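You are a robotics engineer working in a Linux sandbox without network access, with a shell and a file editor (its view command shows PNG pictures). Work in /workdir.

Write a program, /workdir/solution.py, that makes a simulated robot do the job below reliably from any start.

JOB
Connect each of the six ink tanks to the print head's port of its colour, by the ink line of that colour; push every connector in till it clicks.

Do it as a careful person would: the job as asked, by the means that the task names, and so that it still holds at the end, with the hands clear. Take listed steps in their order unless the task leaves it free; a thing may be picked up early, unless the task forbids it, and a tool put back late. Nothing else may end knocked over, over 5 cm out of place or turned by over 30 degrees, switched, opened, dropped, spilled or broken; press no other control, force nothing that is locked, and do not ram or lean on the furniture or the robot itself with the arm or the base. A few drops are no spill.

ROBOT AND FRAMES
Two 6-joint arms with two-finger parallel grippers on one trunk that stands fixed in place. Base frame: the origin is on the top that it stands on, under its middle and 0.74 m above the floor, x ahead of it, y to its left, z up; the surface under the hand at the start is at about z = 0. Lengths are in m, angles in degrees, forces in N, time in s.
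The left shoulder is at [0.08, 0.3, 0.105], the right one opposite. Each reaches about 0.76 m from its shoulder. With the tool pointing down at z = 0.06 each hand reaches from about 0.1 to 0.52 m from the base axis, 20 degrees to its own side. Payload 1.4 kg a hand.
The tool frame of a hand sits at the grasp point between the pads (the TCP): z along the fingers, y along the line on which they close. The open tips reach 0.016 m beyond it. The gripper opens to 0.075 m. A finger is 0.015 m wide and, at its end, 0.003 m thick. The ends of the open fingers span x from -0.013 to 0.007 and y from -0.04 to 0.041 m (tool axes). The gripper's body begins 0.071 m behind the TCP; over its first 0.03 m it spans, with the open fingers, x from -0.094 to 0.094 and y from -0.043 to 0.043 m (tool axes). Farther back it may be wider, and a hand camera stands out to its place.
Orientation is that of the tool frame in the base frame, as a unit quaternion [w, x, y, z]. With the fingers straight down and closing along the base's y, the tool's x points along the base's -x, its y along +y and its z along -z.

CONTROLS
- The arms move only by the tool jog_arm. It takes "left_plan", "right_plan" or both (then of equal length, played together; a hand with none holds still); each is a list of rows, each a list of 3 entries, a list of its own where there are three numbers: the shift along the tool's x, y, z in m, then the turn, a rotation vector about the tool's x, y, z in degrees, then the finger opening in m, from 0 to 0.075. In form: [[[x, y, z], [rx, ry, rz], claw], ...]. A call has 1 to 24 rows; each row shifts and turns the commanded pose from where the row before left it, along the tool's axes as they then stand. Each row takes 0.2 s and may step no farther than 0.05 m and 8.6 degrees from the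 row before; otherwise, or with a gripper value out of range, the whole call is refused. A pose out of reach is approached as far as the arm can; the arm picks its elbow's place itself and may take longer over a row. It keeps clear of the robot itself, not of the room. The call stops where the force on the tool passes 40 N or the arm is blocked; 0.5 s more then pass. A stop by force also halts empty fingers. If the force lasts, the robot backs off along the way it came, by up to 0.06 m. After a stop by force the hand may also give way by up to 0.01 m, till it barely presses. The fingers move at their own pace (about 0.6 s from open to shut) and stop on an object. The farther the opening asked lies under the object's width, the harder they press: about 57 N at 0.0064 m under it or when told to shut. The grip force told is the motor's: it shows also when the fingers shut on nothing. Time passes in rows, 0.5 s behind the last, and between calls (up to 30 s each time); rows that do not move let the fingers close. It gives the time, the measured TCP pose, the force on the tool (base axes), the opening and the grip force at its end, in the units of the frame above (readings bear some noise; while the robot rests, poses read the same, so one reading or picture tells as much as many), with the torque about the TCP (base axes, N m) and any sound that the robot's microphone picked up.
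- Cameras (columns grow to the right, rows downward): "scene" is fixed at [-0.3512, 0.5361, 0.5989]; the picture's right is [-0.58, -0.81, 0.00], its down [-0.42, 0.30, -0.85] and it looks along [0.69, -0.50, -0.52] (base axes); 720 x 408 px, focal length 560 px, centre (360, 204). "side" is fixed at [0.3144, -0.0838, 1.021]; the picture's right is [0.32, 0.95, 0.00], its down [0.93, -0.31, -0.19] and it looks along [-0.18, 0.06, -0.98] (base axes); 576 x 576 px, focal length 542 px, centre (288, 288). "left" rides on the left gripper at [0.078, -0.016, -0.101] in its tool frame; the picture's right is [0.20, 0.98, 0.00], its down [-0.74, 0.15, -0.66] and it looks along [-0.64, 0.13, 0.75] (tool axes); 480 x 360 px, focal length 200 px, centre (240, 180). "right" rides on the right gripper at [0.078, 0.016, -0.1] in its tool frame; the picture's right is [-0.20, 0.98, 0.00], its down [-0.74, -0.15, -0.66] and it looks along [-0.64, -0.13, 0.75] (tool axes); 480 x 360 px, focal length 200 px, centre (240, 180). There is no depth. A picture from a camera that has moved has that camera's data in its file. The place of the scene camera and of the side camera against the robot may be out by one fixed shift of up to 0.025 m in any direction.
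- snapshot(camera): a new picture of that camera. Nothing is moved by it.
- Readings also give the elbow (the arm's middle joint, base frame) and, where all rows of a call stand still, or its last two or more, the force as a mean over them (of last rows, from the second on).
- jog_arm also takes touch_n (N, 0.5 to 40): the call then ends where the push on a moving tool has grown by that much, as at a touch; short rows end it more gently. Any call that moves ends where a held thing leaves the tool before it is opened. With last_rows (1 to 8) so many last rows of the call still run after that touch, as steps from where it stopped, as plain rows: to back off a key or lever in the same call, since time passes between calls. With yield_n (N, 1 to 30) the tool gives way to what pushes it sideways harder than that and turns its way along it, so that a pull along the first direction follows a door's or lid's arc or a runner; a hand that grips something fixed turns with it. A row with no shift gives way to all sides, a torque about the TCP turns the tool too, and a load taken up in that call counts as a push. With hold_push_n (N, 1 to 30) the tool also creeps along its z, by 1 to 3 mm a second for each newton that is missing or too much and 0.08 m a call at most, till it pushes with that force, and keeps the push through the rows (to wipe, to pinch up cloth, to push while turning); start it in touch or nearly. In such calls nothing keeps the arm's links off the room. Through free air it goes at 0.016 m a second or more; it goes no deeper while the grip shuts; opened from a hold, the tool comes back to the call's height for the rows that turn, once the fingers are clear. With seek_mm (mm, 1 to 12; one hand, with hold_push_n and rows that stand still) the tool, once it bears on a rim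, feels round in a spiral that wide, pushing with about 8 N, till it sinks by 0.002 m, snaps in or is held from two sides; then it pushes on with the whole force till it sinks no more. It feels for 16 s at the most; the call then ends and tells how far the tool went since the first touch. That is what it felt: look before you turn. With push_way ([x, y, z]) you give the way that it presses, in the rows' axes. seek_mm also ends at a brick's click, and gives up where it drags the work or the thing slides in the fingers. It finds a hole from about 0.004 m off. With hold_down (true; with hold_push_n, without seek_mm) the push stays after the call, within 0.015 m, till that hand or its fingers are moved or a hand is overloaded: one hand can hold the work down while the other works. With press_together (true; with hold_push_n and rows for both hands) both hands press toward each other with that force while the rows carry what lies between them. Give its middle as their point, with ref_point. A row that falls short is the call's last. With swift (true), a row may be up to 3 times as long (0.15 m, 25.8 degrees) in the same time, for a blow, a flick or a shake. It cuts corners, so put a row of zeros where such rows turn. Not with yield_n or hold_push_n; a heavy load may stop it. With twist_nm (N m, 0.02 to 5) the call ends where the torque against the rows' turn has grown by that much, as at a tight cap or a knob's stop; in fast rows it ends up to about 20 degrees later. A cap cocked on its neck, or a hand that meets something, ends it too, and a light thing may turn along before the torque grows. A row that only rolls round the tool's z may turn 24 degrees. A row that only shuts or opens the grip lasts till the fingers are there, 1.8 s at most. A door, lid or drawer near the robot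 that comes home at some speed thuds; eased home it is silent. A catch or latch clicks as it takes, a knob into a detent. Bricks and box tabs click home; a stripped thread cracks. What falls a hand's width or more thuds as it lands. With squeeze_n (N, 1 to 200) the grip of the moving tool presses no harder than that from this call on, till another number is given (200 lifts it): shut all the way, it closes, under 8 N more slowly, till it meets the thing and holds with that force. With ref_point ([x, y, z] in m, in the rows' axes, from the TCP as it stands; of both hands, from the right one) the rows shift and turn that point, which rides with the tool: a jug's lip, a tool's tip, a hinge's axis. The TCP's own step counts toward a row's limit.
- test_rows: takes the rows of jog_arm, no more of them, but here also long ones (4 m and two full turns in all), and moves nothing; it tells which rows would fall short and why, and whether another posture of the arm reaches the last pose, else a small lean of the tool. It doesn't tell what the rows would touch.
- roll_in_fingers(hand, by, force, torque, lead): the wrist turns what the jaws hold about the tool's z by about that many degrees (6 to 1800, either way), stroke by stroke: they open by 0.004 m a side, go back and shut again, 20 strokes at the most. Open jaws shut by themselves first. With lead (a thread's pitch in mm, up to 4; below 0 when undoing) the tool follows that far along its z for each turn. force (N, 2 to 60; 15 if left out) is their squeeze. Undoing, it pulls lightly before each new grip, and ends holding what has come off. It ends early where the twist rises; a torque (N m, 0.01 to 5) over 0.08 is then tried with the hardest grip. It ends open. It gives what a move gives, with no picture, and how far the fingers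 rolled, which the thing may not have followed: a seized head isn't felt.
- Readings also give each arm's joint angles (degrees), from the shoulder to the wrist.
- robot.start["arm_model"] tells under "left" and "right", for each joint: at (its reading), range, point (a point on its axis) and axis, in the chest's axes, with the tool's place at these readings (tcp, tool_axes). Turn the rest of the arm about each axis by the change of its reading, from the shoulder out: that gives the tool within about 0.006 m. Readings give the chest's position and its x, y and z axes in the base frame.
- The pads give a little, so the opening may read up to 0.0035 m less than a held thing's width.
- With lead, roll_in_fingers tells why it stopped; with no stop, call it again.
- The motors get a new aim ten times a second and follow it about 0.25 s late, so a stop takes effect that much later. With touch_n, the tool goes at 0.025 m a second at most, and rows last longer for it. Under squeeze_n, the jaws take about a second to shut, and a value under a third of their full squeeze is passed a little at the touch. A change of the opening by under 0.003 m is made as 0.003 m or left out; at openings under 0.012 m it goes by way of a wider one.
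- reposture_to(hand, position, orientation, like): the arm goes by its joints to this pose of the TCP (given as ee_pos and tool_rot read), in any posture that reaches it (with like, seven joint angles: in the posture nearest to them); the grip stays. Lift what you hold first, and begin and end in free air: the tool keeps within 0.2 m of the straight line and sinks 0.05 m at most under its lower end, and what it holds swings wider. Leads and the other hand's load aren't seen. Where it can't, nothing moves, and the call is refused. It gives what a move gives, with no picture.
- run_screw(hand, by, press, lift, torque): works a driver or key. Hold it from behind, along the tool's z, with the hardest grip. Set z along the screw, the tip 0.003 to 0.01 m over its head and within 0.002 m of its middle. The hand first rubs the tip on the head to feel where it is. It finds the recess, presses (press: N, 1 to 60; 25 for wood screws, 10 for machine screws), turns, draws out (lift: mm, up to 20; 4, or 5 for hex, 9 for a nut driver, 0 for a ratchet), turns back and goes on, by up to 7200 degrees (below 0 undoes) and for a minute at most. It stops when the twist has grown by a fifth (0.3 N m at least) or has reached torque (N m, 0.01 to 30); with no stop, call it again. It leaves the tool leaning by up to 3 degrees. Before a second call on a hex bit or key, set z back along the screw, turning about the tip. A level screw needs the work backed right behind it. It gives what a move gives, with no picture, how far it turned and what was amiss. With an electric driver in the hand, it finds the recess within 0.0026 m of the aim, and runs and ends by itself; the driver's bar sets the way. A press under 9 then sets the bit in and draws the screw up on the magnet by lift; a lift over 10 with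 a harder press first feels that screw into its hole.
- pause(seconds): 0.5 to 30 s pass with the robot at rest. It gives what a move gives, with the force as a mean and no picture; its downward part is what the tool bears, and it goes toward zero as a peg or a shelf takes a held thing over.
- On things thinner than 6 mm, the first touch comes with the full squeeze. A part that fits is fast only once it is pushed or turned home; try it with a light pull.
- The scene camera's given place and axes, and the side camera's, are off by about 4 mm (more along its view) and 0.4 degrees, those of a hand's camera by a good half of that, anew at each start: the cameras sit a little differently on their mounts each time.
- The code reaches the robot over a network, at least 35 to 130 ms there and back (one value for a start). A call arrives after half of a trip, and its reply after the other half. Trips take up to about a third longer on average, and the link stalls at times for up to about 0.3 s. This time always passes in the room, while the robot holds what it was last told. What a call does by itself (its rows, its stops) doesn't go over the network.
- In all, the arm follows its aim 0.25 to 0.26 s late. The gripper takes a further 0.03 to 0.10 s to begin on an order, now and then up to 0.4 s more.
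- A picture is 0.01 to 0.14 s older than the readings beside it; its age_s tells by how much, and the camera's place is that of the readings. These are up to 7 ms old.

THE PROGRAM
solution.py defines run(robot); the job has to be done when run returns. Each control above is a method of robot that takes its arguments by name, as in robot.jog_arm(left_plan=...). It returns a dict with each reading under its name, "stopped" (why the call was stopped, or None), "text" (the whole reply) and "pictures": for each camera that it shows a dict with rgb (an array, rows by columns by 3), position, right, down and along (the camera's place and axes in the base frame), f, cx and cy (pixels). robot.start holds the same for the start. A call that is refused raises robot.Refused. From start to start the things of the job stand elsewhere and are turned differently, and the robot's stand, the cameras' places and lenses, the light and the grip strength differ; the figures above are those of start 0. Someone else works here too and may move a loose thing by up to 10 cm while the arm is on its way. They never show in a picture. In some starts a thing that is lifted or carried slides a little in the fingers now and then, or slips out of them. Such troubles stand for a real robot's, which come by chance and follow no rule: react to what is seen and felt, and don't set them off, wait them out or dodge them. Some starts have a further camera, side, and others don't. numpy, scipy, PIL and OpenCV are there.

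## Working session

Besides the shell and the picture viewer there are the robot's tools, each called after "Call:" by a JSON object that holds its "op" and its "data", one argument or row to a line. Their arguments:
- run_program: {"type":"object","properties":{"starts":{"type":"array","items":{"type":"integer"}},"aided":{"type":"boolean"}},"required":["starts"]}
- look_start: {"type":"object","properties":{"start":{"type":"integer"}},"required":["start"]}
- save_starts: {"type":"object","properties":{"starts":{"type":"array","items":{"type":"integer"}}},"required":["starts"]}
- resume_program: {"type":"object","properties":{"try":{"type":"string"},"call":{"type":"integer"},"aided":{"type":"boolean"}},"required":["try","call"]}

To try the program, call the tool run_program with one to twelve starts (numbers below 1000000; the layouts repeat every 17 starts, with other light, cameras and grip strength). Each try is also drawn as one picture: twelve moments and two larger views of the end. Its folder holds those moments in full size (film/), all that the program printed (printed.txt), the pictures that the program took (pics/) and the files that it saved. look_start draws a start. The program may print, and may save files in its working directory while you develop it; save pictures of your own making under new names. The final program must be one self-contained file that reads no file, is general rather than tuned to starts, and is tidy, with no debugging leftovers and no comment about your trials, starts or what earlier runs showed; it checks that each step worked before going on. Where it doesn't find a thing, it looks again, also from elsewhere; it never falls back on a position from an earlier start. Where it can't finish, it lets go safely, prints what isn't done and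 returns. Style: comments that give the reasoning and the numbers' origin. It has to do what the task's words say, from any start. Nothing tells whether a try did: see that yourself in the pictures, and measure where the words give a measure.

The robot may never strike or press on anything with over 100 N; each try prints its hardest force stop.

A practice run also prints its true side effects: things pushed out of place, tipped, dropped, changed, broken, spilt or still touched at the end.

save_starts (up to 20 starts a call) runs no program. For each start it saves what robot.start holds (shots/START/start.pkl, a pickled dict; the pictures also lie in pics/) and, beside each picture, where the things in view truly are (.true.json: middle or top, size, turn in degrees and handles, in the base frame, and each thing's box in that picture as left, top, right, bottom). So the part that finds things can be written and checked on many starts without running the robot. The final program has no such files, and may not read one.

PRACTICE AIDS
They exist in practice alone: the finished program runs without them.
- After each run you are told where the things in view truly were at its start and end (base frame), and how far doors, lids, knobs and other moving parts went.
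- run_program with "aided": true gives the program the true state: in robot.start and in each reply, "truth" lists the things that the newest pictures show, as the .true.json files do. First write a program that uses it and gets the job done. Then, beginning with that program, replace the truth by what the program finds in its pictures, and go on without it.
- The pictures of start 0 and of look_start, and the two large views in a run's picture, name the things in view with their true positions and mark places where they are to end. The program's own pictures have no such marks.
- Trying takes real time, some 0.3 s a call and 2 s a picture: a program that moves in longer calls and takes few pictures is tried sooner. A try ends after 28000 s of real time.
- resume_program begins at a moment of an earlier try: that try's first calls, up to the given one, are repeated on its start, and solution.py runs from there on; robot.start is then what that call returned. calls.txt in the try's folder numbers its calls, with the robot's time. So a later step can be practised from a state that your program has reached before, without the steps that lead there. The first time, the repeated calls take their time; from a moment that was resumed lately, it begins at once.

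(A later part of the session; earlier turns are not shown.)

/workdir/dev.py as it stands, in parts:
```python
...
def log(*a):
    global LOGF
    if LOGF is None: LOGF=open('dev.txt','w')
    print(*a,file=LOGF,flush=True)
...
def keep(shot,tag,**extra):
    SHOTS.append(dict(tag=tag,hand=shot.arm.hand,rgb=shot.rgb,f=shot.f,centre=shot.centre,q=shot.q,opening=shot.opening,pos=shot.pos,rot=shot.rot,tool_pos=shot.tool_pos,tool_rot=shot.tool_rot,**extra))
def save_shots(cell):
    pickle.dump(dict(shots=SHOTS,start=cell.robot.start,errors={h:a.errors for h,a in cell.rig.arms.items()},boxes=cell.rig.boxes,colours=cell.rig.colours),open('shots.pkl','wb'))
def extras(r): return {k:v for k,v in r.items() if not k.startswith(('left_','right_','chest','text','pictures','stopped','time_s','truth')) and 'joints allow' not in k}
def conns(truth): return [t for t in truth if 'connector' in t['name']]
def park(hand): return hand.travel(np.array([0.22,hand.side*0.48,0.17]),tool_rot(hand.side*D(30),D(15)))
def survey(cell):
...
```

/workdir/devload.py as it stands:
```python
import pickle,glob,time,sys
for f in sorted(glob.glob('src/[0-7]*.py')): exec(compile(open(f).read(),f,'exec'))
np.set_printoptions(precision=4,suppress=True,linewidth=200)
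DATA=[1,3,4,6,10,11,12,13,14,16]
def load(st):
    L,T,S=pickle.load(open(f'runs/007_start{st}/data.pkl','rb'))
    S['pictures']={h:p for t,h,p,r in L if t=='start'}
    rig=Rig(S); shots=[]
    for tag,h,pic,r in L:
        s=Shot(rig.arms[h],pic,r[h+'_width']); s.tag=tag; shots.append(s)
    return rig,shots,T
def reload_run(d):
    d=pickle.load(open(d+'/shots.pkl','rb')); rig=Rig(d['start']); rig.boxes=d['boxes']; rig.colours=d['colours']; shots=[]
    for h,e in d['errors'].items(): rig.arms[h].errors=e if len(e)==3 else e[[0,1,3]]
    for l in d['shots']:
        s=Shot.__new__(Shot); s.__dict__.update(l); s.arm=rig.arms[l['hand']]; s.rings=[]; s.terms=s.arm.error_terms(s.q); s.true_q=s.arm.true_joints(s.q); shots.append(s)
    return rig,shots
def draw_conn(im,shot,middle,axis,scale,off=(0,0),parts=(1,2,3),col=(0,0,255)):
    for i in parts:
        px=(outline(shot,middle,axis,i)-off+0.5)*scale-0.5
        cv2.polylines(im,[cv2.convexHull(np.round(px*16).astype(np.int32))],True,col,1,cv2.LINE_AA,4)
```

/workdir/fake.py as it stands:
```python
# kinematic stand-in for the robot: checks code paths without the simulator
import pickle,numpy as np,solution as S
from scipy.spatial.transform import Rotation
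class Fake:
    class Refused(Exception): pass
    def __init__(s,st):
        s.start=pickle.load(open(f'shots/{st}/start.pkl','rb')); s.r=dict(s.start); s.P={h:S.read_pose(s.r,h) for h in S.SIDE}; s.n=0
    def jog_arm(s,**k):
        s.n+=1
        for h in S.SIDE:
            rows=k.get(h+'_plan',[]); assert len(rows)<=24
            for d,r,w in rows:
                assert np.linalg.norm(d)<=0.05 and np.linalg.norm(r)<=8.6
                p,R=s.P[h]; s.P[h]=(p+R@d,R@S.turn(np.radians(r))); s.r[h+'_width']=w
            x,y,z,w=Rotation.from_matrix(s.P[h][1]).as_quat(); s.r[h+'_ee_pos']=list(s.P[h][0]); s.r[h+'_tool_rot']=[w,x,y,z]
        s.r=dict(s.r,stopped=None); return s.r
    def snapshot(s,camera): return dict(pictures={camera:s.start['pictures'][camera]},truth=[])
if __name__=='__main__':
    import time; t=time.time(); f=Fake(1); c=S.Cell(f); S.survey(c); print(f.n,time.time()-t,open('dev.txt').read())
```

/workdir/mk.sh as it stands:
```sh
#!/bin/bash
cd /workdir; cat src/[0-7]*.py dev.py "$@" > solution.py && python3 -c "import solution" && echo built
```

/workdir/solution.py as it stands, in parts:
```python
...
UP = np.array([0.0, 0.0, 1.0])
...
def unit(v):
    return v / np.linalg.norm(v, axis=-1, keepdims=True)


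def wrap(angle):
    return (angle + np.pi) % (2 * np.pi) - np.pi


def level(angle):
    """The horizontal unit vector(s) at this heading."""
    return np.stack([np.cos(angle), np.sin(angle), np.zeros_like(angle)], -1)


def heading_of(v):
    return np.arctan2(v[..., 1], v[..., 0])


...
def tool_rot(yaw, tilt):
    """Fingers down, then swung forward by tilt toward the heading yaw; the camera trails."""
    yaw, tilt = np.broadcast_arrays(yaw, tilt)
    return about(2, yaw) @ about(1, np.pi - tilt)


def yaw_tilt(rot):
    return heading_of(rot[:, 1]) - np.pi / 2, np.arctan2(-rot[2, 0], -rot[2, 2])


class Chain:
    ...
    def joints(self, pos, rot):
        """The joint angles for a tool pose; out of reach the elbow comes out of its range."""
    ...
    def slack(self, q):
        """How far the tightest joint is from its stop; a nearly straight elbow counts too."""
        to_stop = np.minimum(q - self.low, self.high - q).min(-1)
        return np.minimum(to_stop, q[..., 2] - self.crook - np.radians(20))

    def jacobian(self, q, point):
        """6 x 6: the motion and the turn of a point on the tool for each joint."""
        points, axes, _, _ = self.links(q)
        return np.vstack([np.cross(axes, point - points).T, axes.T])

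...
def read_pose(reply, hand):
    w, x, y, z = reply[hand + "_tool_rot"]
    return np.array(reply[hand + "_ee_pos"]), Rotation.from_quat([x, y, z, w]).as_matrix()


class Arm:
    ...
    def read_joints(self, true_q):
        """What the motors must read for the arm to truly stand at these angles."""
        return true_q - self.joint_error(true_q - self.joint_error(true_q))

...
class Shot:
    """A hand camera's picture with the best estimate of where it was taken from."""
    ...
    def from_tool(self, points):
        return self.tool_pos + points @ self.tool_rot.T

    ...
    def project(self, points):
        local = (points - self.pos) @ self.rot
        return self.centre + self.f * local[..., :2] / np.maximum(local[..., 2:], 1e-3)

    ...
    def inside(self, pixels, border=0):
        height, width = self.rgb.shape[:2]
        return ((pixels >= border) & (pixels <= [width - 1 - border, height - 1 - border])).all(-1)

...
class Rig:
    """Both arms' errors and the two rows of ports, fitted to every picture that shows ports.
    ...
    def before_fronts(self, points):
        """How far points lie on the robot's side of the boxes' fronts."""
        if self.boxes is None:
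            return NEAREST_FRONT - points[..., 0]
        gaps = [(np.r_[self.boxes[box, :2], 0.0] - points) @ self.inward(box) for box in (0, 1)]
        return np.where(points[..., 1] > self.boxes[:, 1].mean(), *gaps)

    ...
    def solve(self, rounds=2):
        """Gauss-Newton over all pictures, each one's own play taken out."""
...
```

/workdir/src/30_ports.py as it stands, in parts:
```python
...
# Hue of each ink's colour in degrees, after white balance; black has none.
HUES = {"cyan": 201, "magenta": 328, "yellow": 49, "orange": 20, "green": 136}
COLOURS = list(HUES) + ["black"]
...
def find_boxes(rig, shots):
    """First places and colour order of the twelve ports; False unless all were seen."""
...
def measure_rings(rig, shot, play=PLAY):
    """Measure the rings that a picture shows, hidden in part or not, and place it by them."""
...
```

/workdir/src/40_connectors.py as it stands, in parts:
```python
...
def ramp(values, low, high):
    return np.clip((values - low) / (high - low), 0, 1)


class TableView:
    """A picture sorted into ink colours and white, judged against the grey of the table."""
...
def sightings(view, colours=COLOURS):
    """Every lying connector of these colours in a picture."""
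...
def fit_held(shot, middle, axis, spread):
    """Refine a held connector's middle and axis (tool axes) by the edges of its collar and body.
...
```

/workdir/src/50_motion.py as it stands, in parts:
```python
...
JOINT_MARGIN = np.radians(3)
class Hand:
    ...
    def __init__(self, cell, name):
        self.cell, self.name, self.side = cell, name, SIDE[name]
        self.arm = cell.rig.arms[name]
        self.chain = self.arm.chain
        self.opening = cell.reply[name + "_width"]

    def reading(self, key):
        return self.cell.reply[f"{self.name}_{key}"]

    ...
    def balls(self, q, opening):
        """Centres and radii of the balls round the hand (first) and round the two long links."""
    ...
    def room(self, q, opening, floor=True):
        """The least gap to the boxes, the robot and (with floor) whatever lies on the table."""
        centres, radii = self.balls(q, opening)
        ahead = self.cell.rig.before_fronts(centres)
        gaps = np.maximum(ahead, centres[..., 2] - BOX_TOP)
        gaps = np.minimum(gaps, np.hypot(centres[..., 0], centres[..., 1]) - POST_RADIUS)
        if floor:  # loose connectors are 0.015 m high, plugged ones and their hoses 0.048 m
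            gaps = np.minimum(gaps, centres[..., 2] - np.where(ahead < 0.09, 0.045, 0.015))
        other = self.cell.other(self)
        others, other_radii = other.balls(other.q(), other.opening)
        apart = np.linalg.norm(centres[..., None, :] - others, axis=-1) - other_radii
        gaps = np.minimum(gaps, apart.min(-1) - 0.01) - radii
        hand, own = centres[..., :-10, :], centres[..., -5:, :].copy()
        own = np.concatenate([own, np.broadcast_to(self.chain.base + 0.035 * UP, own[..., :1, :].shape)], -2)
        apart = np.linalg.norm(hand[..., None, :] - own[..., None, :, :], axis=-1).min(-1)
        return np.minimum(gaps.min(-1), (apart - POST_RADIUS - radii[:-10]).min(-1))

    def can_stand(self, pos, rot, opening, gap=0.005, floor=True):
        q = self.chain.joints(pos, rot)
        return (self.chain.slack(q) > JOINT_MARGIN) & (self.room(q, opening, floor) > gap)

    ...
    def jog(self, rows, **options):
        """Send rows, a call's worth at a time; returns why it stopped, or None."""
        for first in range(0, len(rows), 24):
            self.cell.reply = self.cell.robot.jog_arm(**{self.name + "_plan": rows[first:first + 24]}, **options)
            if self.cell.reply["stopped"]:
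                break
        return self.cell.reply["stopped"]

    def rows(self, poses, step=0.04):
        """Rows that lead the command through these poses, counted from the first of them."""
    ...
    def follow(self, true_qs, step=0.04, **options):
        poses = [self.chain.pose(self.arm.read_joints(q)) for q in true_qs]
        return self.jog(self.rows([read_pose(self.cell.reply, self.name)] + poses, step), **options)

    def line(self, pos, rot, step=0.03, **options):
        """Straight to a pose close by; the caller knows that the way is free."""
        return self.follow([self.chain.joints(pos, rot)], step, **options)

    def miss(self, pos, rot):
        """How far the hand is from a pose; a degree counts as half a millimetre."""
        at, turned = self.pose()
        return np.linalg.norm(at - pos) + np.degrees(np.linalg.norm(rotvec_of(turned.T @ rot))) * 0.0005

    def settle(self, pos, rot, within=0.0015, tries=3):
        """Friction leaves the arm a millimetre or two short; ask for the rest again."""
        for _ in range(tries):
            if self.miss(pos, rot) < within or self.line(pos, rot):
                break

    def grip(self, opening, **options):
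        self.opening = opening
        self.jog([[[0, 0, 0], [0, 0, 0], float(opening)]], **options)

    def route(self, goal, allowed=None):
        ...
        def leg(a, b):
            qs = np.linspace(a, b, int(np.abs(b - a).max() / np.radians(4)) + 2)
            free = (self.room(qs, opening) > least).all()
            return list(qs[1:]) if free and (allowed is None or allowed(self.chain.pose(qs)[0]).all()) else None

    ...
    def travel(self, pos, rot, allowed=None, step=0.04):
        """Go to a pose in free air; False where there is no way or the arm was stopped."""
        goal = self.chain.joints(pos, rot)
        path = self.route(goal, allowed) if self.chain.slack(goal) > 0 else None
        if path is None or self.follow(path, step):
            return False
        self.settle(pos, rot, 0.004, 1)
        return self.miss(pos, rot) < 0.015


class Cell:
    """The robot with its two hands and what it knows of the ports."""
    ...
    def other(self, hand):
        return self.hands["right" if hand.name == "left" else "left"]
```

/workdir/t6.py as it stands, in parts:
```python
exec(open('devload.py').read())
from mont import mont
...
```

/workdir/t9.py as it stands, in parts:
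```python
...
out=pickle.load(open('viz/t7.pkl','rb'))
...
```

View /workdir/viz/a.png

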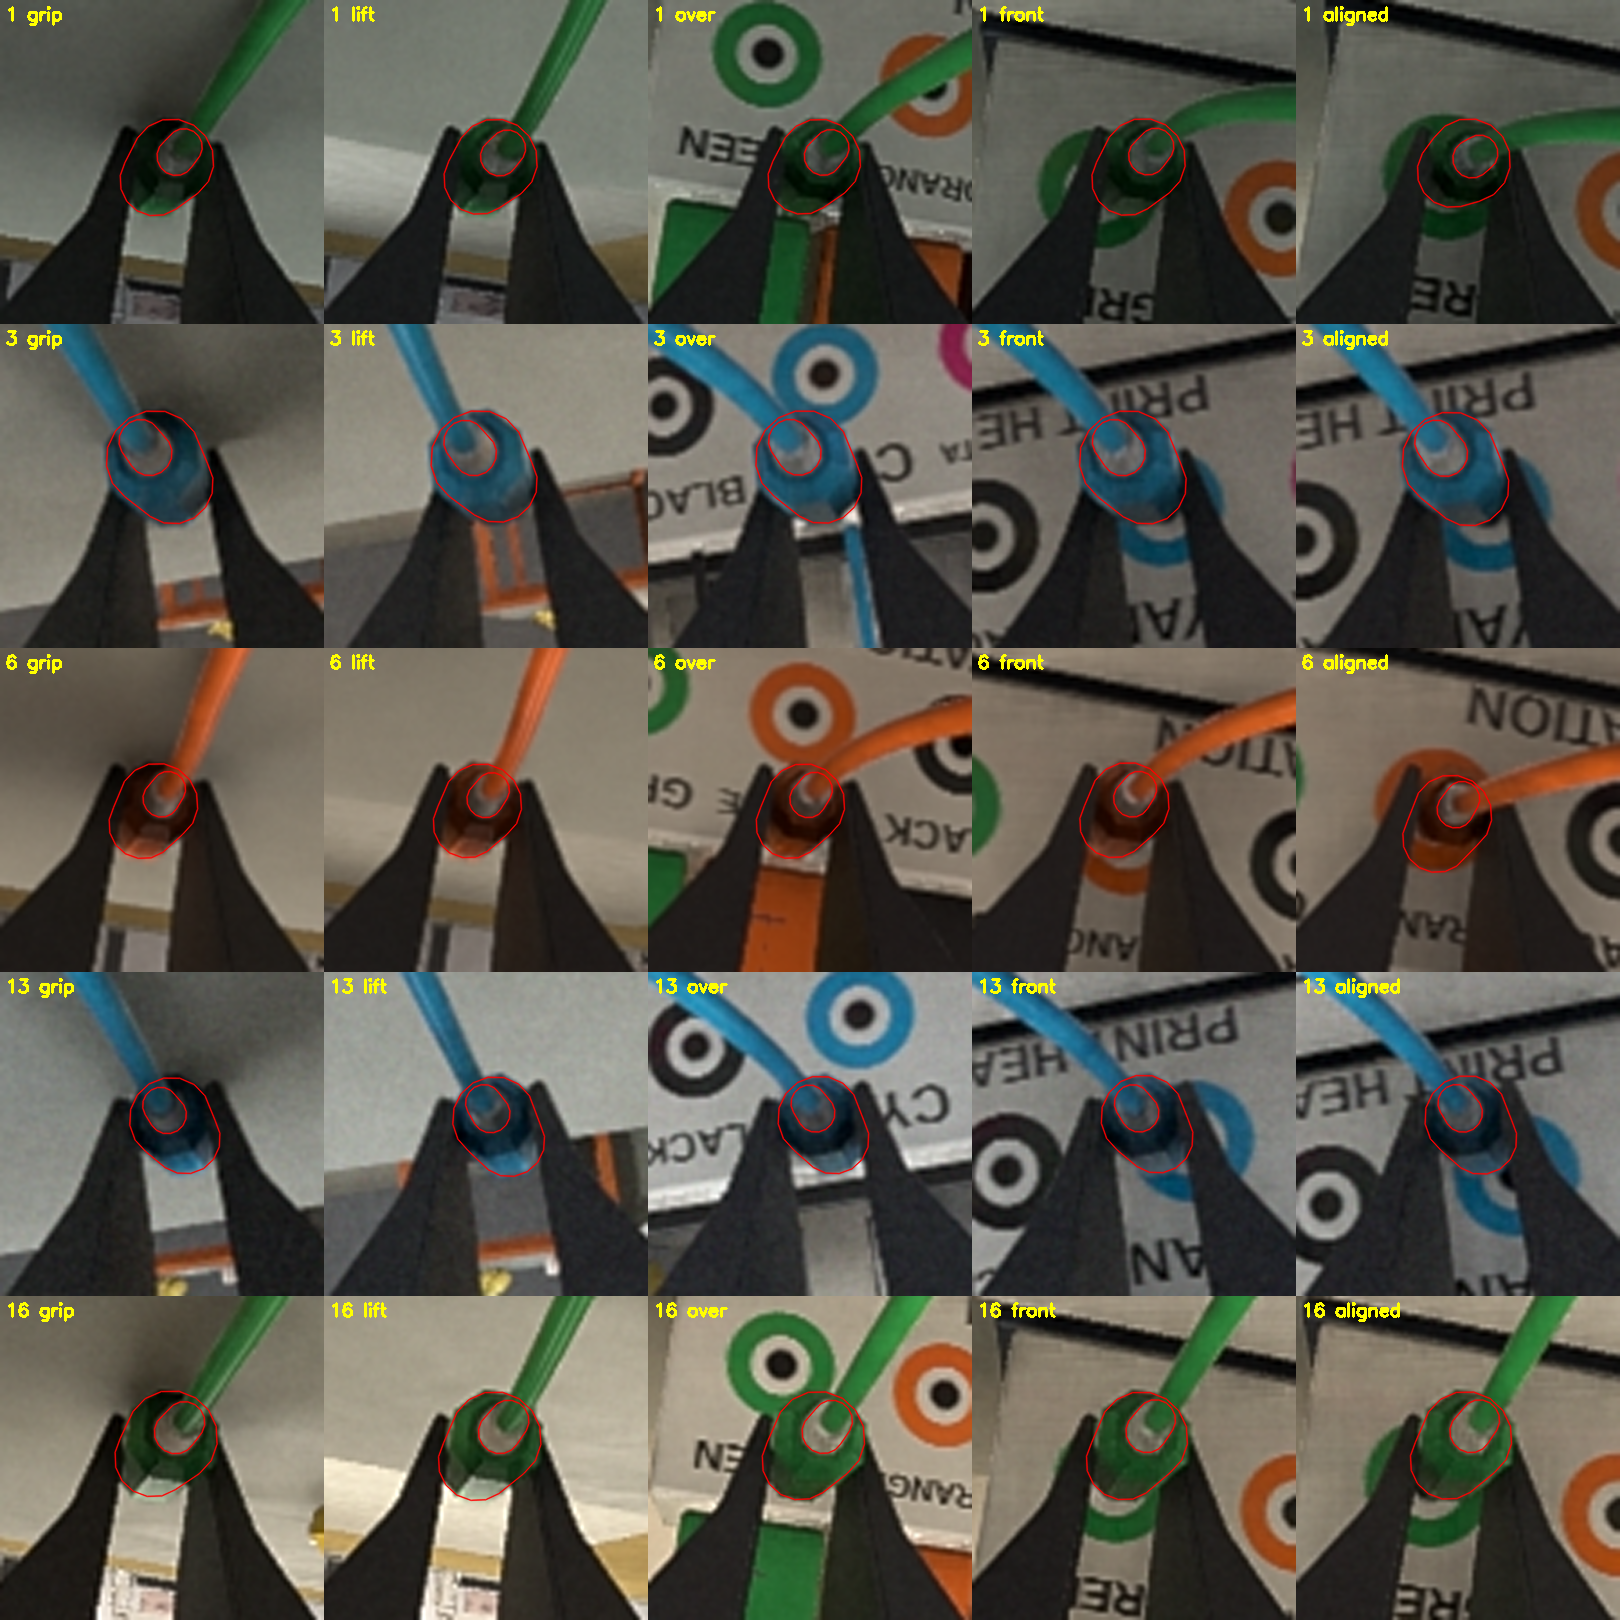

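```bash
cd /workdir && python3 - <<'E'
p='src/30_ports.py'; s=open(p).read(); s=s.replace('"magenta": 328','"magenta": 331'); open(p,'w').write(s)
p='src/50_motion.py'; s=open(p).read()
s=s.replace('''        self.opening = cell.reply[name + "_width"]
''','''        self.opening = cell.reply[name + "_width"]
        self.rest = np.array([0.20, self.side * 0.50, 0.18]), tool_rot(self.side * np.radians(45), np.radians(10))
        self.rest_balls = self.balls(self.chain.joints(*self.rest), 0.075)
''')
s=s.replace('''        other = self.cell.other(self)
        others, other_radii = other.balls(other.q(), other.opening)
''','''        others, other_radii = self.cell.other(self).rest_balls  # only one arm works at a time
''')
s=s.replace('''        goal = self.chain.joints(pos, rot)
        path =''','''        other = self.cell.other(self)
        if other.miss(*other.rest) > 0.03 and not other.go(*other.rest):
            return False
        return self.go(pos, rot, allowed, step)

    def go(self, pos, rot, allowed=None, step=0.04):
        goal = self.chain.joints(pos, rot)
        path =''')
s=s.replace('''        if path is None or self.follow(path, step):
            return False''','''        if path is None or self.follow(path, step):
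            log('   go failed', self.name, pos, np.degrees(yaw_tilt(rot)).round(), path is None, self.cell.reply['stopped'])  #dev
            return False''')
s=s.replace('''            if self.cell.reply["stopped"]:
                break
''','''            if self.cell.reply["stopped"] and not options: log('   STOP', self.cell.reply["stopped"][:120], extras(self.cell.reply))  #dev
            if self.cell.reply["stopped"]:
                break
''')
open(p,'w').write(s)
E
cat > src/60_plan.py <<'E'
# --------------------------------------------------------------------------- choosing grasps

# At a port the fingers must lean forward by 42 degrees or more, or their wings meet the tanks;
# past 50 degrees the camera meets the table at the pick-up.
PLUG_TILT = np.radians(43)
HOVER = 0.06         # height over a grasp from which it is looked at and begun
TIP_HEIGHT = 0.003   # of the fingertips over the table
HOSE_REACH = 0.43    # the hose is 0.455 m long from collar to collar; the rest is slack
HELD_WIDTH = (0.0115, 0.0165)  # what the opening reads on a connector's 0.015 m body


def grasp_pose(middle, heading, twist, tilt, along):
    """The tool pose whose pads cover a lying connector at `along` from its middle.

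    The hand is turned by twist against the connector. The fingers' ends lie 0.016 m beyond
    the TCP and span -0.013 to 0.007 m in its x; that gives their lowest corner, and the
    middle of what they cover of the body lies 0.003 to 0.006 m ahead of the TCP.
    """
    heading, twist, tilt = np.broadcast_arrays(heading, twist, tilt)
    below = 0.016 * np.cos(tilt) + np.maximum(0.007 * np.sin(tilt), -0.013 * np.sin(tilt))
    ahead = 0.003 + 0.003 * tilt / PLUG_TILT
    pos = middle + along * level(heading) - ahead[..., None] * level(heading + twist)
    return pos + (TIP_HEIGHT + below - LYING_Z)[..., None] * UP, tool_rot(heading + twist, tilt)


class Grasp:
    """One way to take a lying connector: for plugging it in, or only for laying it down anew."""

    def __init__(self, hand, twist, tilt, for_plugging):
        self.hand, self.twist, self.tilt, self.for_plugging = hand, twist, tilt, for_plugging
        # For plugging, hold it behind its middle: the fingertips then stop 0.005 m short of the box.
        self.along = -0.005 if for_plugging else 0.0
        self.opening = 0.028 + 0.02 * abs(np.sin(twist))

    def pose(self, middle, heading):
        return grasp_pose(middle, heading, self.twist, self.tilt, self.along)

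    def possible(self, middle, heading):
        pos, rot = self.pose(middle, heading)
        return (self.hand.can_stand(pos, rot, self.opening, 0.002, floor=False)
                & self.hand.can_stand(pos + HOVER * UP, rot, self.opening, 0.002))

    def gap(self, middle, heading, obstacles):
        """The least gap between the hand and some points on other connectors' axes."""
        centres, radii = self.hand.balls(self.hand.chain.joints(*self.pose(middle, heading)), self.opening)
        apart = np.linalg.norm(centres[..., :-10, None, :] - obstacles, axis=-1).min(-1)
        return (apart - radii[:-10]).min(-1) - LYING_Z


def hands_for(cell, box, slot):
    """The hands that can plug at this port, the nearer one first."""
    port, inward = cell.rig.port(box, slot), cell.rig.inward(box)
    places = port + np.outer([-0.026, -0.07], inward) + np.outer([0.011, 0.045], UP)
    rot = tool_rot(heading_of(inward), PLUG_TILT)
    able = [hand for hand in cell.hands.values() if hand.chain.slack(hand.chain.joints(places, rot)).min() > 2 * JOINT_MARGIN]
    return sorted(able, key=lambda hand: abs(hand.chain.base[1] - port[1]))


def crowding(gap):
    return 8 * ramp(gap, 0.006, -0.002)


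def plugging_grasps(hands, seen, obstacles):
    """(cost, grasp) of each way to take a connector so that it can be plugged in at once."""
    found = []
    for rank, hand in enumerate(hands):
        for twist in (0, 8, -8, 16, -16, 24, -24):
            grasp = Grasp(hand, np.radians(twist), PLUG_TILT, True)
            if grasp.possible(seen.middle, seen.heading):
                found.append((abs(twist) / 10 + rank + crowding(grasp.gap(seen.middle, seen.heading, obstacles)), grasp))
    return found


def relaying_plans(cell, hands, seen, obstacles, far_end, anchored):
    """(cost, grasp, middle, heading) of each way to lay a connector where a plugging grasp fits.

    far_end is where the line's other end is; it can be dragged along unless it is anchored.
    """
    grid = np.mgrid[0.16:0.38:0.02, -0.24:0.25:0.03, -90:91:15].reshape(3, -1)
    middles = np.c_[grid[0], seen.middle[1] + grid[1], np.full(grid.shape[1], LYING_Z)]
    headings = np.radians(grid[2])
    swing = wrap(headings - seen.heading)
    # Pulling the hose along its length disturbs least; pushing it makes it bow out.
    span = np.linalg.norm(middles - 0.024 * level(headings) - far_end, axis=-1)
    pushed = np.maximum(np.linalg.norm(seen.middle - 0.024 * level(seen.heading) - far_end) - 0.03 - span, 0)
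    costs = (np.abs(swing) * 1.5 + np.linalg.norm(middles - seen.middle, axis=-1) * 8 + pushed * 12
             + 6 * ramp(np.linalg.norm(middles[:, None] - obstacles, axis=-1).min(-1), 0.06, 0.025))
    fine = (cell.rig.before_fronts(middles + TIP * level(headings)) > 0.06) & (span < (HOSE_REACH if anchored else 1))
    middles, headings, swing, costs = middles[fine], headings[fine], swing[fine], costs[fine]
    # The stiff hose turns a connector back by up to a third of its turn once it is let go.
    after = np.full(len(costs), np.inf)
    for rank, hand in enumerate(hands):
        grasp = Grasp(hand, 0.0, PLUG_TILT, True)
        fits = grasp.possible(middles, headings) & grasp.possible(middles, headings - swing / 3)
        after = np.minimum(after, np.where(fits, rank + crowding(grasp.gap(middles, headings, obstacles)), np.inf))
    fine = np.argsort(costs + after)[:min(300, np.isfinite(after).sum())]
    middles, headings, costs = middles[fine], headings[fine], (costs + after)[fine]
    found = []
    for hand in cell.hands.values():
        for twist in (0, 180, 15, -15, 165, -165):
            for tilt in (0, 20, 40, -15):
                grasp = Grasp(hand, np.radians(twist), np.radians(tilt), False)
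                if len(costs) and grasp.possible(seen.middle, seen.heading):
                    # Shut fingers have turned the connector into line with them.
                    held = Grasp(hand, np.pi * round(twist / 180), grasp.tilt, False)
                    total = np.where(held.possible(middles, headings), costs + crowding(held.gap(middles, headings, obstacles)), np.inf)
                    best = np.argmin(total)
                    cost = (total[best] + (twist % 180 != 0) * 1.5 + abs(tilt) / 60 + (hand not in hands[:1]) * 0.5
                            + crowding(grasp.gap(seen.middle, seen.heading, obstacles)))
                    if np.isfinite(cost):
                        found.append((cost, grasp, middles[best], headings[best]))
    return found
E
cat > src/65_plug.py <<'E'
# --------------------------------------------------------------------------- plugging in

# How far a joint's servo gives way per N m, measured by pushing. The wrist is so soft that a
# plain push of 20 N would tip the hand by over 15 degrees and wedge the connector.
SERVO_GIVE = np.radians([0.19, 0.19, 0.19, 5.3, 5.3, 5.3])
MOST_PUSH = 33.0  # N; push fits take up to about 25 N, and a call stops at 40 N


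class Plugging:
    """Brings the connector in a hand into its port."""

    def __init__(self, cell, hand, box, slot, middle, axis):
        self.cell, self.hand, self.box, self.slot = cell, hand, box, slot
        self.middle, self.axis = middle, axis  # of the connector, in tool axes
        self.bias = np.zeros(3)                # what the last picture adds to the arm's model
        self.command = None                    # the pose that the servos aim at, while in touch

    def frame(self):
        """Rows: into the port, to the left, up."""
        inward = self.cell.rig.inward(self.box)
        return np.array([inward, np.cross(UP, inward), UP])

    def tip(self):
        return self.middle + TIP * self.axis

    def pose(self, place):
        """The tool pose that holds the connector level, its tip at this place in the port's frame."""
        frame = self.frame()
        tilt = np.clip(np.arctan2(self.axis[2], -self.axis[0]), np.radians(41), np.radians(50))
        rot = tool_rot(heading_of(frame[0]), tilt)
        return self.cell.rig.port(self.box, self.slot) + place @ frame - self.bias - rot @ self.tip(), rot

    def torques(self, q, push):
        pos, rot = self.hand.chain.pose(q)
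        return self.hand.chain.jacobian(q, pos + rot @ self.tip())[:3].T @ self.frame()[0] * push

    def place(self, push=0.0):
        """Where the tip is in the port's frame; a push bends the arm by more than its motors read."""
        q = self.hand.q()
        pos, rot = self.hand.chain.pose(q - self.hand.arm.errors[1] * self.torques(q, push))
        return self.frame() @ (pos + rot @ self.tip() + self.bias - self.cell.rig.port(self.box, self.slot))

    def look(self, pitch=0.035):
        """Measure the connector in the fingers and the ports beyond; False if it isn't there."""
        rig, shot = self.cell.rig, self.hand.look()
        measure_rings(rig, shot)
        if len(shot.rings) > 2:
            rig.shots.append(shot)
            rig.solve(1)
        self.middle, self.axis, contrast = fit_held(shot, self.middle, self.axis, np.array([0.003, 0.003, 0.002, pitch]))
        pos, rot = self.hand.pose()
        self.bias = shot.from_tool(self.tip()) - pos - rot @ self.tip()
        keep(shot, 'held', held=(self.middle, self.axis)); log('   held', (self.middle * 1e3).round(1), 'tilt %.1f c %.2f' % (np.degrees(np.arctan2(self.axis[2], -self.axis[0])), contrast), 'rings', len(shot.rings), 'bias', (self.bias * 1e3).round(1), 'place', (self.place() * 1e3).round(1), 'w', self.hand.reading('width'))  #dev
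        return contrast > 0.25

    def holding(self):
        return HELD_WIDTH[0] < self.hand.reading("width") < HELD_WIDTH[1]

    def press(self, place, push=0.0, step=0.004):
        """Aim the servos so that the tip, resting at this place, pushes straight in with this force."""
        hand = self.hand
        q = hand.chain.joints(*self.pose(place))
        command = hand.chain.pose(hand.arm.read_joints(q) + (SERVO_GIVE + hand.arm.errors[1]) * self.torques(q, push))
        stopped = hand.jog(hand.rows([self.command, command], step))
        self.command = read_pose(self.cell.reply, hand.name) if stopped else command
        log('   press', (np.array(place) * 1e3).round(1), push, '->', (self.place(push) * 1e3).round(1), 'yt', np.degrees(yaw_tilt(hand.pose()[1])).round(1), 'F', hand.reading('ft_force'), self.cell.reply.get('heard', ''))  #dev
        return "snap" in self.cell.reply.get("heard", "")

    def line_up(self, offset):
        """Close in on the port in short steps, so that the joints' friction keeps its sign."""
        for gap in (0.010, 0.007, 0.005, 0.004):
            self.hand.line(*self.pose(offset - [gap, 0, 0]))
            if gap < 0.008 and np.abs(self.place() - offset)[1:].max() < 0.0007:
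                break
        log('   lined', (self.place() * 1e3).round(1))  #dev
        self.command = read_pose(self.cell.reply, self.hand.name)

    def enter(self, offset):
        """Slide the tip into the hole; on a miss the soft wrist lets it rest lightly on the front."""
        self.press(offset + [0.008, 0, 0], step=0.003)
        return self.place()[0] > 0.0035

    def push_home(self):
        """Push harder and harder till it clicks, then ease off so that the hand won't spring."""
        place, clicked = self.place(), False
        place[1:] = 0
        for push in np.arange(3.0, MOST_PUSH + 1, 3.0):
            clicked = self.press(place + [0.0015, 0, 0], push, 0.012)
            place[0] = min(self.place(push)[0], SPIGOT + 0.002)
            if clicked or not self.holding():
                break
        self.press(place, 0.0, 0.012)
        return clicked

    def run(self, allowed):
        """True once it has clicked. Otherwise the hand ends in front of the port."""
        hand = self.hand
        over = np.array([-0.035, 0.0, 0.03])
        if not (hand.travel(*self.pose(over), allowed, 0.03) and self.holding() and self.look()):
            return False
        for offset in np.array([[0, 0, 0.5], [0, 0, 0.5], [0, 0, 4], [0, 0, -3], [0, 3, 1], [0, -3, 1]]) / 1000:
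            hand.line(*self.pose(offset - [0.016, 0, 0]))
            if not (self.holding() and self.look()):
                break
            self.line_up(offset)
            if self.enter(offset) and self.push_home():
                return True
            self.press(offset - [0.012, 0, 0])
        hand.line(*self.pose(over))
        return False
E
cat > src/70_job.py <<'E'
# --------------------------------------------------------------------------- the job

BOX_NAMES = ("tank", "print head")
# Where the left hand looks from at first (the right one mirrored): x, y, z, yaw, tilt. The
# ports are seen from many sides, which is what tells the joints' errors apart.
FIRST_VIEWS = [(0.26, 0.36, 0.16, 0, 8), (0.28, 0.34, 0.10, -55, 35), (0.30, 0.20, 0.08, 0, 42), (0.30, 0.0, 0.10, 0, 42),
               (0.27, 0.08, 0.10, 55, 30), (0.26, 0.10, 0.16, 0, 8), (0.18, 0.10, 0.14, 0, 0), (0.18, 0.36, 0.14, 0, 8)]


class Job:
    def __init__(self, robot):
        self.cell = Cell(robot)
        self.rig, self.hands = self.cell.rig, self.cell.hands
        self.loose = []       # the newest sighting of each lying connector
        self.plugged = set()  # (box, colour)

    def slot(self, box, colour):
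        return self.rig.colours[box].index(colour)

    def port(self, box, colour):
        return self.rig.port(box, self.slot(box, colour))

    # ---- looking

    def survey(self):
        for hand in self.hands.values():
            # The hands start close over the boxes: first straight back and up.
            hand.opening = 0.0
            pos, _ = hand.pose()
            hand.line(np.array([0.25, pos[1], 0.17]), tool_rot(0.0, np.radians(10)))
        shots = []
        for hand in self.hands.values():
            for x, y, z, yaw, tilt in FIRST_VIEWS:
                if hand.travel(np.array([x, hand.side * y, z]), tool_rot(hand.side * np.radians(yaw), np.radians(tilt))):
                    shots.append(hand.look())
        if not find_boxes(self.rig, shots):
            return False
        for shot in shots:
            keep(shot, 'survey')  #dev
            self.note(shot)
        return True

    def note(self, shot):
        """Bring the list of lying connectors up to date with a picture."""
        measure_rings(self.rig, shot)
        view = TableView(self.rig, shot)
        found = [seen for seen in sightings(view) if seen.fit[0] > 0.7 and seen.fit[1] > 0.38 and seen.lead > 0.025
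                 and shot.inside(shot.project(seen.middle), 12)]
        for seen in found:
            self.loose = [old for old in self.loose
                          if old.colour != seen.colour or np.linalg.norm(old.middle - seen.middle) > 0.04] + [seen]
        for colour in COLOURS:
            for old in self.ends(colour)[::-1][len(self.open_boxes(colour)):]:
                self.loose.remove(old)
        return found

    def ends(self, colour):
        return [seen for seen in self.loose if seen.colour == colour]

    def open_boxes(self, colour):
        return [box for box in (0, 1) if (box, colour) not in self.plugged]

    def forget(self, seen):
        self.loose = [old for old in self.loose if old is not seen]

    def look_over(self, spot):
        """A picture from above of the table round a spot."""
        for hand in sorted(self.hands.values(), key=lambda hand: abs(hand.chain.base[1] - spot[1])):
            for back, z, yaw, tilt in ((0.03, 0.16, 0, 8), (0.0, 0.16, 0, -5), (0.0, 0.16, 60, 0), (0.0, 0.16, -60, 0)):
                pos = np.array([np.clip(spot[0] - back, 0.17, self.rig.boxes[:, 0].min() - 0.15), spot[1], z])
                rot = tool_rot(np.radians(yaw), np.radians(tilt))
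                if hand.can_stand(pos, rot, hand.opening) and hand.travel(pos, rot):
                    shot = hand.look()
                    found = self.note(shot)
                    keep(shot, 'over', found=[(s.colour, s.middle, s.heading) for s in found])  #dev
                    return found
        return []

    def locate(self, colour, hints):
        """Look, first at the hints and then all over the table, till the line's free ends are known."""
        grid = [np.array([x, y, 0.0]) for x in (0.32, 0.2) for y in (-0.5, -0.3, -0.1, 0.1, 0.3, 0.5)]
        grid.sort(key=lambda spot: min(np.linalg.norm(spot - hint) for hint in hints))
        for spot in hints + grid:
            if len(self.ends(colour)) == len(self.open_boxes(colour)):
                return True
            self.look_over(spot)
        return len(self.ends(colour)) == len(self.open_boxes(colour))

    # ---- handling

    def obstacles(self, but):
        points = [seen.middle + along * level(seen.heading) for seen in self.loose if seen is not but for along in (-0.01, 0.01)]
        points += [self.port(*end) - out * self.rig.inward(end[0]) for end in self.plugged for out in (0.015, 0.035)]
        return np.array(points + [UP])

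    def anchor(self, colour):
        """Where the hose leaves the line's plugged end, if it has one."""
        for box in (0, 1):
            if (box, colour) in self.plugged:
                return self.port(box, colour) - 0.039 * self.rig.inward(box)
        return None

    def choose(self, colour):
        """The best next move for a line: (sighting, box, grasp, where to lay it or None)."""
        ends = sorted(self.ends(colour), key=lambda seen: -seen.middle[1])
        anchor, options = self.anchor(colour), []
        for seen, box in zip(ends, self.open_boxes(colour)):
            hands, obstacles = hands_for(self.cell, box, self.slot(box, colour)), self.obstacles(seen)
            far_end = anchor if anchor is not None else ends[1 - box].middle
            # Of two free ends, the one that pulls the hose along goes first.
            bow = 0 if anchor is not None else 20 * max(0.40 - np.linalg.norm(self.port(box, colour) - far_end), 0)
            direct = plugging_grasps(hands, seen, obstacles)
            options += [(cost + bow, seen, box, grasp, None) for cost, grasp in direct]
            if min([cost for cost, _ in direct] + [np.inf]) > 4:
                options += [(2 + cost + bow, seen, box, grasp, goal) for cost, grasp, *goal
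                            in relaying_plans(self.cell, hands, seen, obstacles, far_end, anchor is not None)]
        best = min(options, key=lambda option: option[0], default=None)
        if best: log(' choose', colour, 'cost %.1f' % best[0], best[1].middle, '%.0f' % np.degrees(best[1].heading), 'box', best[2], best[3].hand.name, np.degrees([best[3].twist, best[3].tilt]).round(), best[4] and (best[4][0], round(np.degrees(best[4][1]))), 't', self.cell.reply['time_s'])  #dev
        return best and best[1:]

    def take(self, seen, grasp):
        """Pick a connector up. Returns its middle and axis in tool axes, or None."""
        hand = grasp.hand
        hand.opening = grasp.opening
        for _ in range(2):
            pos, rot = grasp.pose(seen.middle, seen.heading)
            if not hand.travel(pos + HOVER * UP, rot):
                return None
            shot = hand.look()
            self.forget(seen)
            again = [new for new in self.note(shot) if new.colour == seen.colour and np.linalg.norm(new.middle - seen.middle) < 0.04]
            keep(shot, 'hover', found=[(s.colour, s.middle, s.heading) for s in again])  #dev
            if not again or not grasp.possible(again[0].middle, again[0].heading):
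                log('   not there / not possible', again and (again[0].middle, np.degrees(again[0].heading)))  #dev
                return None
            moved, seen = np.linalg.norm(again[0].middle - seen.middle), again[0]
            if moved < 0.015:
                break
        pos, rot = grasp.pose(seen.middle, seen.heading)
        hand.line(pos + 0.02 * UP, rot)
        hand.settle(pos + 0.02 * UP, rot)
        stopped = hand.line(pos, rot, 0.005, touch_n=8)
        if not stopped:
            hand.settle(pos, rot, 0.0015, 1)
        at, turned = hand.pose()
        log('   down', ((at - pos) * 1e3).round(1), 'moved %.1f' % (moved * 1e3), stopped and stopped[:60])  #dev
        self.forget(seen)
        if at[2] - pos[2] < 0.004:
            hand.grip(0.0)
            log('   grip', hand.reading('width'))  #dev
            if HELD_WIDTH[0] < hand.reading("width") < HELD_WIDTH[1]:
                # Shut fingers have centred the connector and turned it into line with them.
                way = level(heading_of(turned[:, 1]) - np.pi / 2) * np.sign(np.cos(grasp.twist))
                middle = turned.T @ (seen.middle + grasp.along * (level(seen.heading) - way) - at) * [1, 0, 1]
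                # Lifting it back along its hose keeps a stretched line slack.
                if not hand.line(pos + HOVER * UP - 0.012 * way, rot):
                    return middle, unit(turned.T @ way * [1, 0, 1])
        keep(hand.look(), 'failed')  #dev
        hand.grip(grasp.opening)
        hand.line(pos + HOVER * UP, rot)
        return None

    def lay(self, grasp, middle, heading, allowed):
        hand = grasp.hand
        pos, rot = Grasp(hand, np.pi * round(grasp.twist / np.pi), grasp.tilt, False).pose(middle, heading)
        if hand.travel(pos + HOVER * UP, rot, allowed, 0.03):
            hand.line(pos + 0.015 * UP, rot)
            hand.line(pos, rot, 0.005, touch_n=8)
            hand.grip(0.03)
            hand.line(pos + HOVER * UP, rot)
        else:
            self.put_down(hand)

    def put_down(self, hand):
        """Lay whatever the hand holds on the table, a safe way from the boxes."""
        pos, rot = hand.pose()
        pos[0] -= max(0.10 - self.rig.before_fronts(pos), 0)
        hand.line(pos, rot)
        hand.line(np.r_[pos[:2], 0.02], rot, 0.005, touch_n=8)
        hand.grip(0.03)
        hand.line(np.r_[pos[:2], 0.02 + HOVER], rot)

    def advance(self, colour, hints):
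        """One move on a line. Returns the places where its free ends should be looked for next."""
        if not self.locate(colour, hints):
            log(' NOT FOUND', colour)  #dev
            return hints
        hints = [seen.middle for seen in self.ends(colour)]
        choice = self.choose(colour)
        if choice is None:
            log(' NO PLAN', colour, [(s.middle, np.degrees(s.heading)) for s in self.ends(colour)])  #dev
            return hints
        seen, box, grasp, goal = choice
        hand, anchor = grasp.hand, self.anchor(colour)
        held = self.take(seen, grasp)
        if held is None:
            return [seen.middle]
        hints = [end.middle for end in self.ends(colour)]
        self.loose = [old for old in self.loose if old.colour != colour]
        reach = np.inf if anchor is None else max(HOSE_REACH + 0.01, np.linalg.norm(hand.pose()[0] - anchor) + 0.003)

        def allowed(places):
            return anchor is None or (np.linalg.norm(places - anchor, axis=-1) < reach).all()

        if goal:
            self.lay(grasp, *goal, allowed)
        elif Plugging(self.cell, hand, box, self.slot(box, colour), *held).run(allowed):
            self.plugged.add((box, colour))
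            log(' PLUGGED', colour, box, 't', self.cell.reply['time_s'])  #dev
            hand.grip(0.026)
            pos, rot = hand.pose()
            hand.line(pos - 0.055 * rot[:, 2], rot)
            return hints or [seen.middle]
        else:
            self.put_down(hand)
        return [hand.pose()[0]] + hints

    def run(self):
        if not self.survey():
            print("Not done: the ports were not found.")
            return
        log('boxes', self.rig.boxes.ravel(), len(self.loose), 'loose')  #dev
        # The lines nearest the boxes go first, before plugged hoses come to hang over them.
        for colour in sorted(COLOURS, key=lambda colour: -np.mean([seen.middle[0] for seen in self.ends(colour)] or [0])):
            hints = [np.array([0.3, 0.0, 0.0])]
            for _ in range(9):
                if self.open_boxes(colour):
                    hints = self.advance(colour, hints)
        for hand in self.hands.values():
            hand.travel(*hand.rest)
        print("plugged", len(self.plugged), "t", self.cell.reply["time_s"])
E
sed -i 's/(allowed is None or allowed(self.chain.pose(qs)\[0\]).all())/(allowed is None or allowed(self.chain.pose(qs)[0]))/' src/50_motion.py
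python3 - <<'E'
s=open('/workdir/dev.py').read(); s=s[:s.index("def park")]; open('/workdir/dev.py','w').write(s)
E
cat > e6.py <<'E'
def run(robot):
    job=Job(robot)
    try: job.run()
    except Exception:
        import traceback; log(traceback.format_exc()); print(traceback.format_exc()[-600:])
    finally: save_shots(job.cell)
E
./mk.sh e6.py
cat > t13.py <<'E'
import solution as S, numpy as np, pickle, time, sys
from fake import Fake
S.log=print
exec(open('devload.py').read().split('def reload_run')[0].replace("for f in sorted","for f in [] and sorted").replace('Rig(','S.Rig(').replace('Shot(','S.Shot('))
for st in eval(sys.argv[1]):
    rig,shots,T=load(st); job=S.Job(Fake(st)); sv=[s for s in shots if s.tag=='survey']
    for s in sv: s.arm=job.rig.arms[s.arm.hand]
    S.find_boxes(job.rig,sv)
    for s in sv: job.note(s)
    print(st,len(job.loose))
    for c in S.COLOURS:
        t=time.time()
        if len(job.ends(c))==2: r=job.choose(c)
        if len(job.ends(c))!=2 or r is None: print('  none',c,len(job.ends(c)))
    print('%.1fs'%(time.time()-t))
    for h in job.hands.values(): h.go(*h.rest)
    seen,box,grasp,goal=r; job.take(seen,grasp); job.lay(grasp,seen.middle,seen.heading,None)
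    p=S.Plugging(job.cell,grasp.hand,box,2,np.array([0,0,0.015]),np.array([-0.731,0,0.682])); p.holding=lambda:True; look=p.look; p.look=lambda:look() or True
    if st==1: p.run(None)
E
python3 t13.py "[1,12]" | cut -c1-190
```

```text
builtTraceback (most recent call last):
  File "/workdir/t13.py", line 6, in <module>
    rig,shots,T=load(st); job=S.Job(Fake(st)); sv=[s for s in shots if s.tag=='survey']
                ~~~~^^^^
  File "<string>", line 8, in load
AttributeError: 'dict' object has no attribute 'Rig'
```

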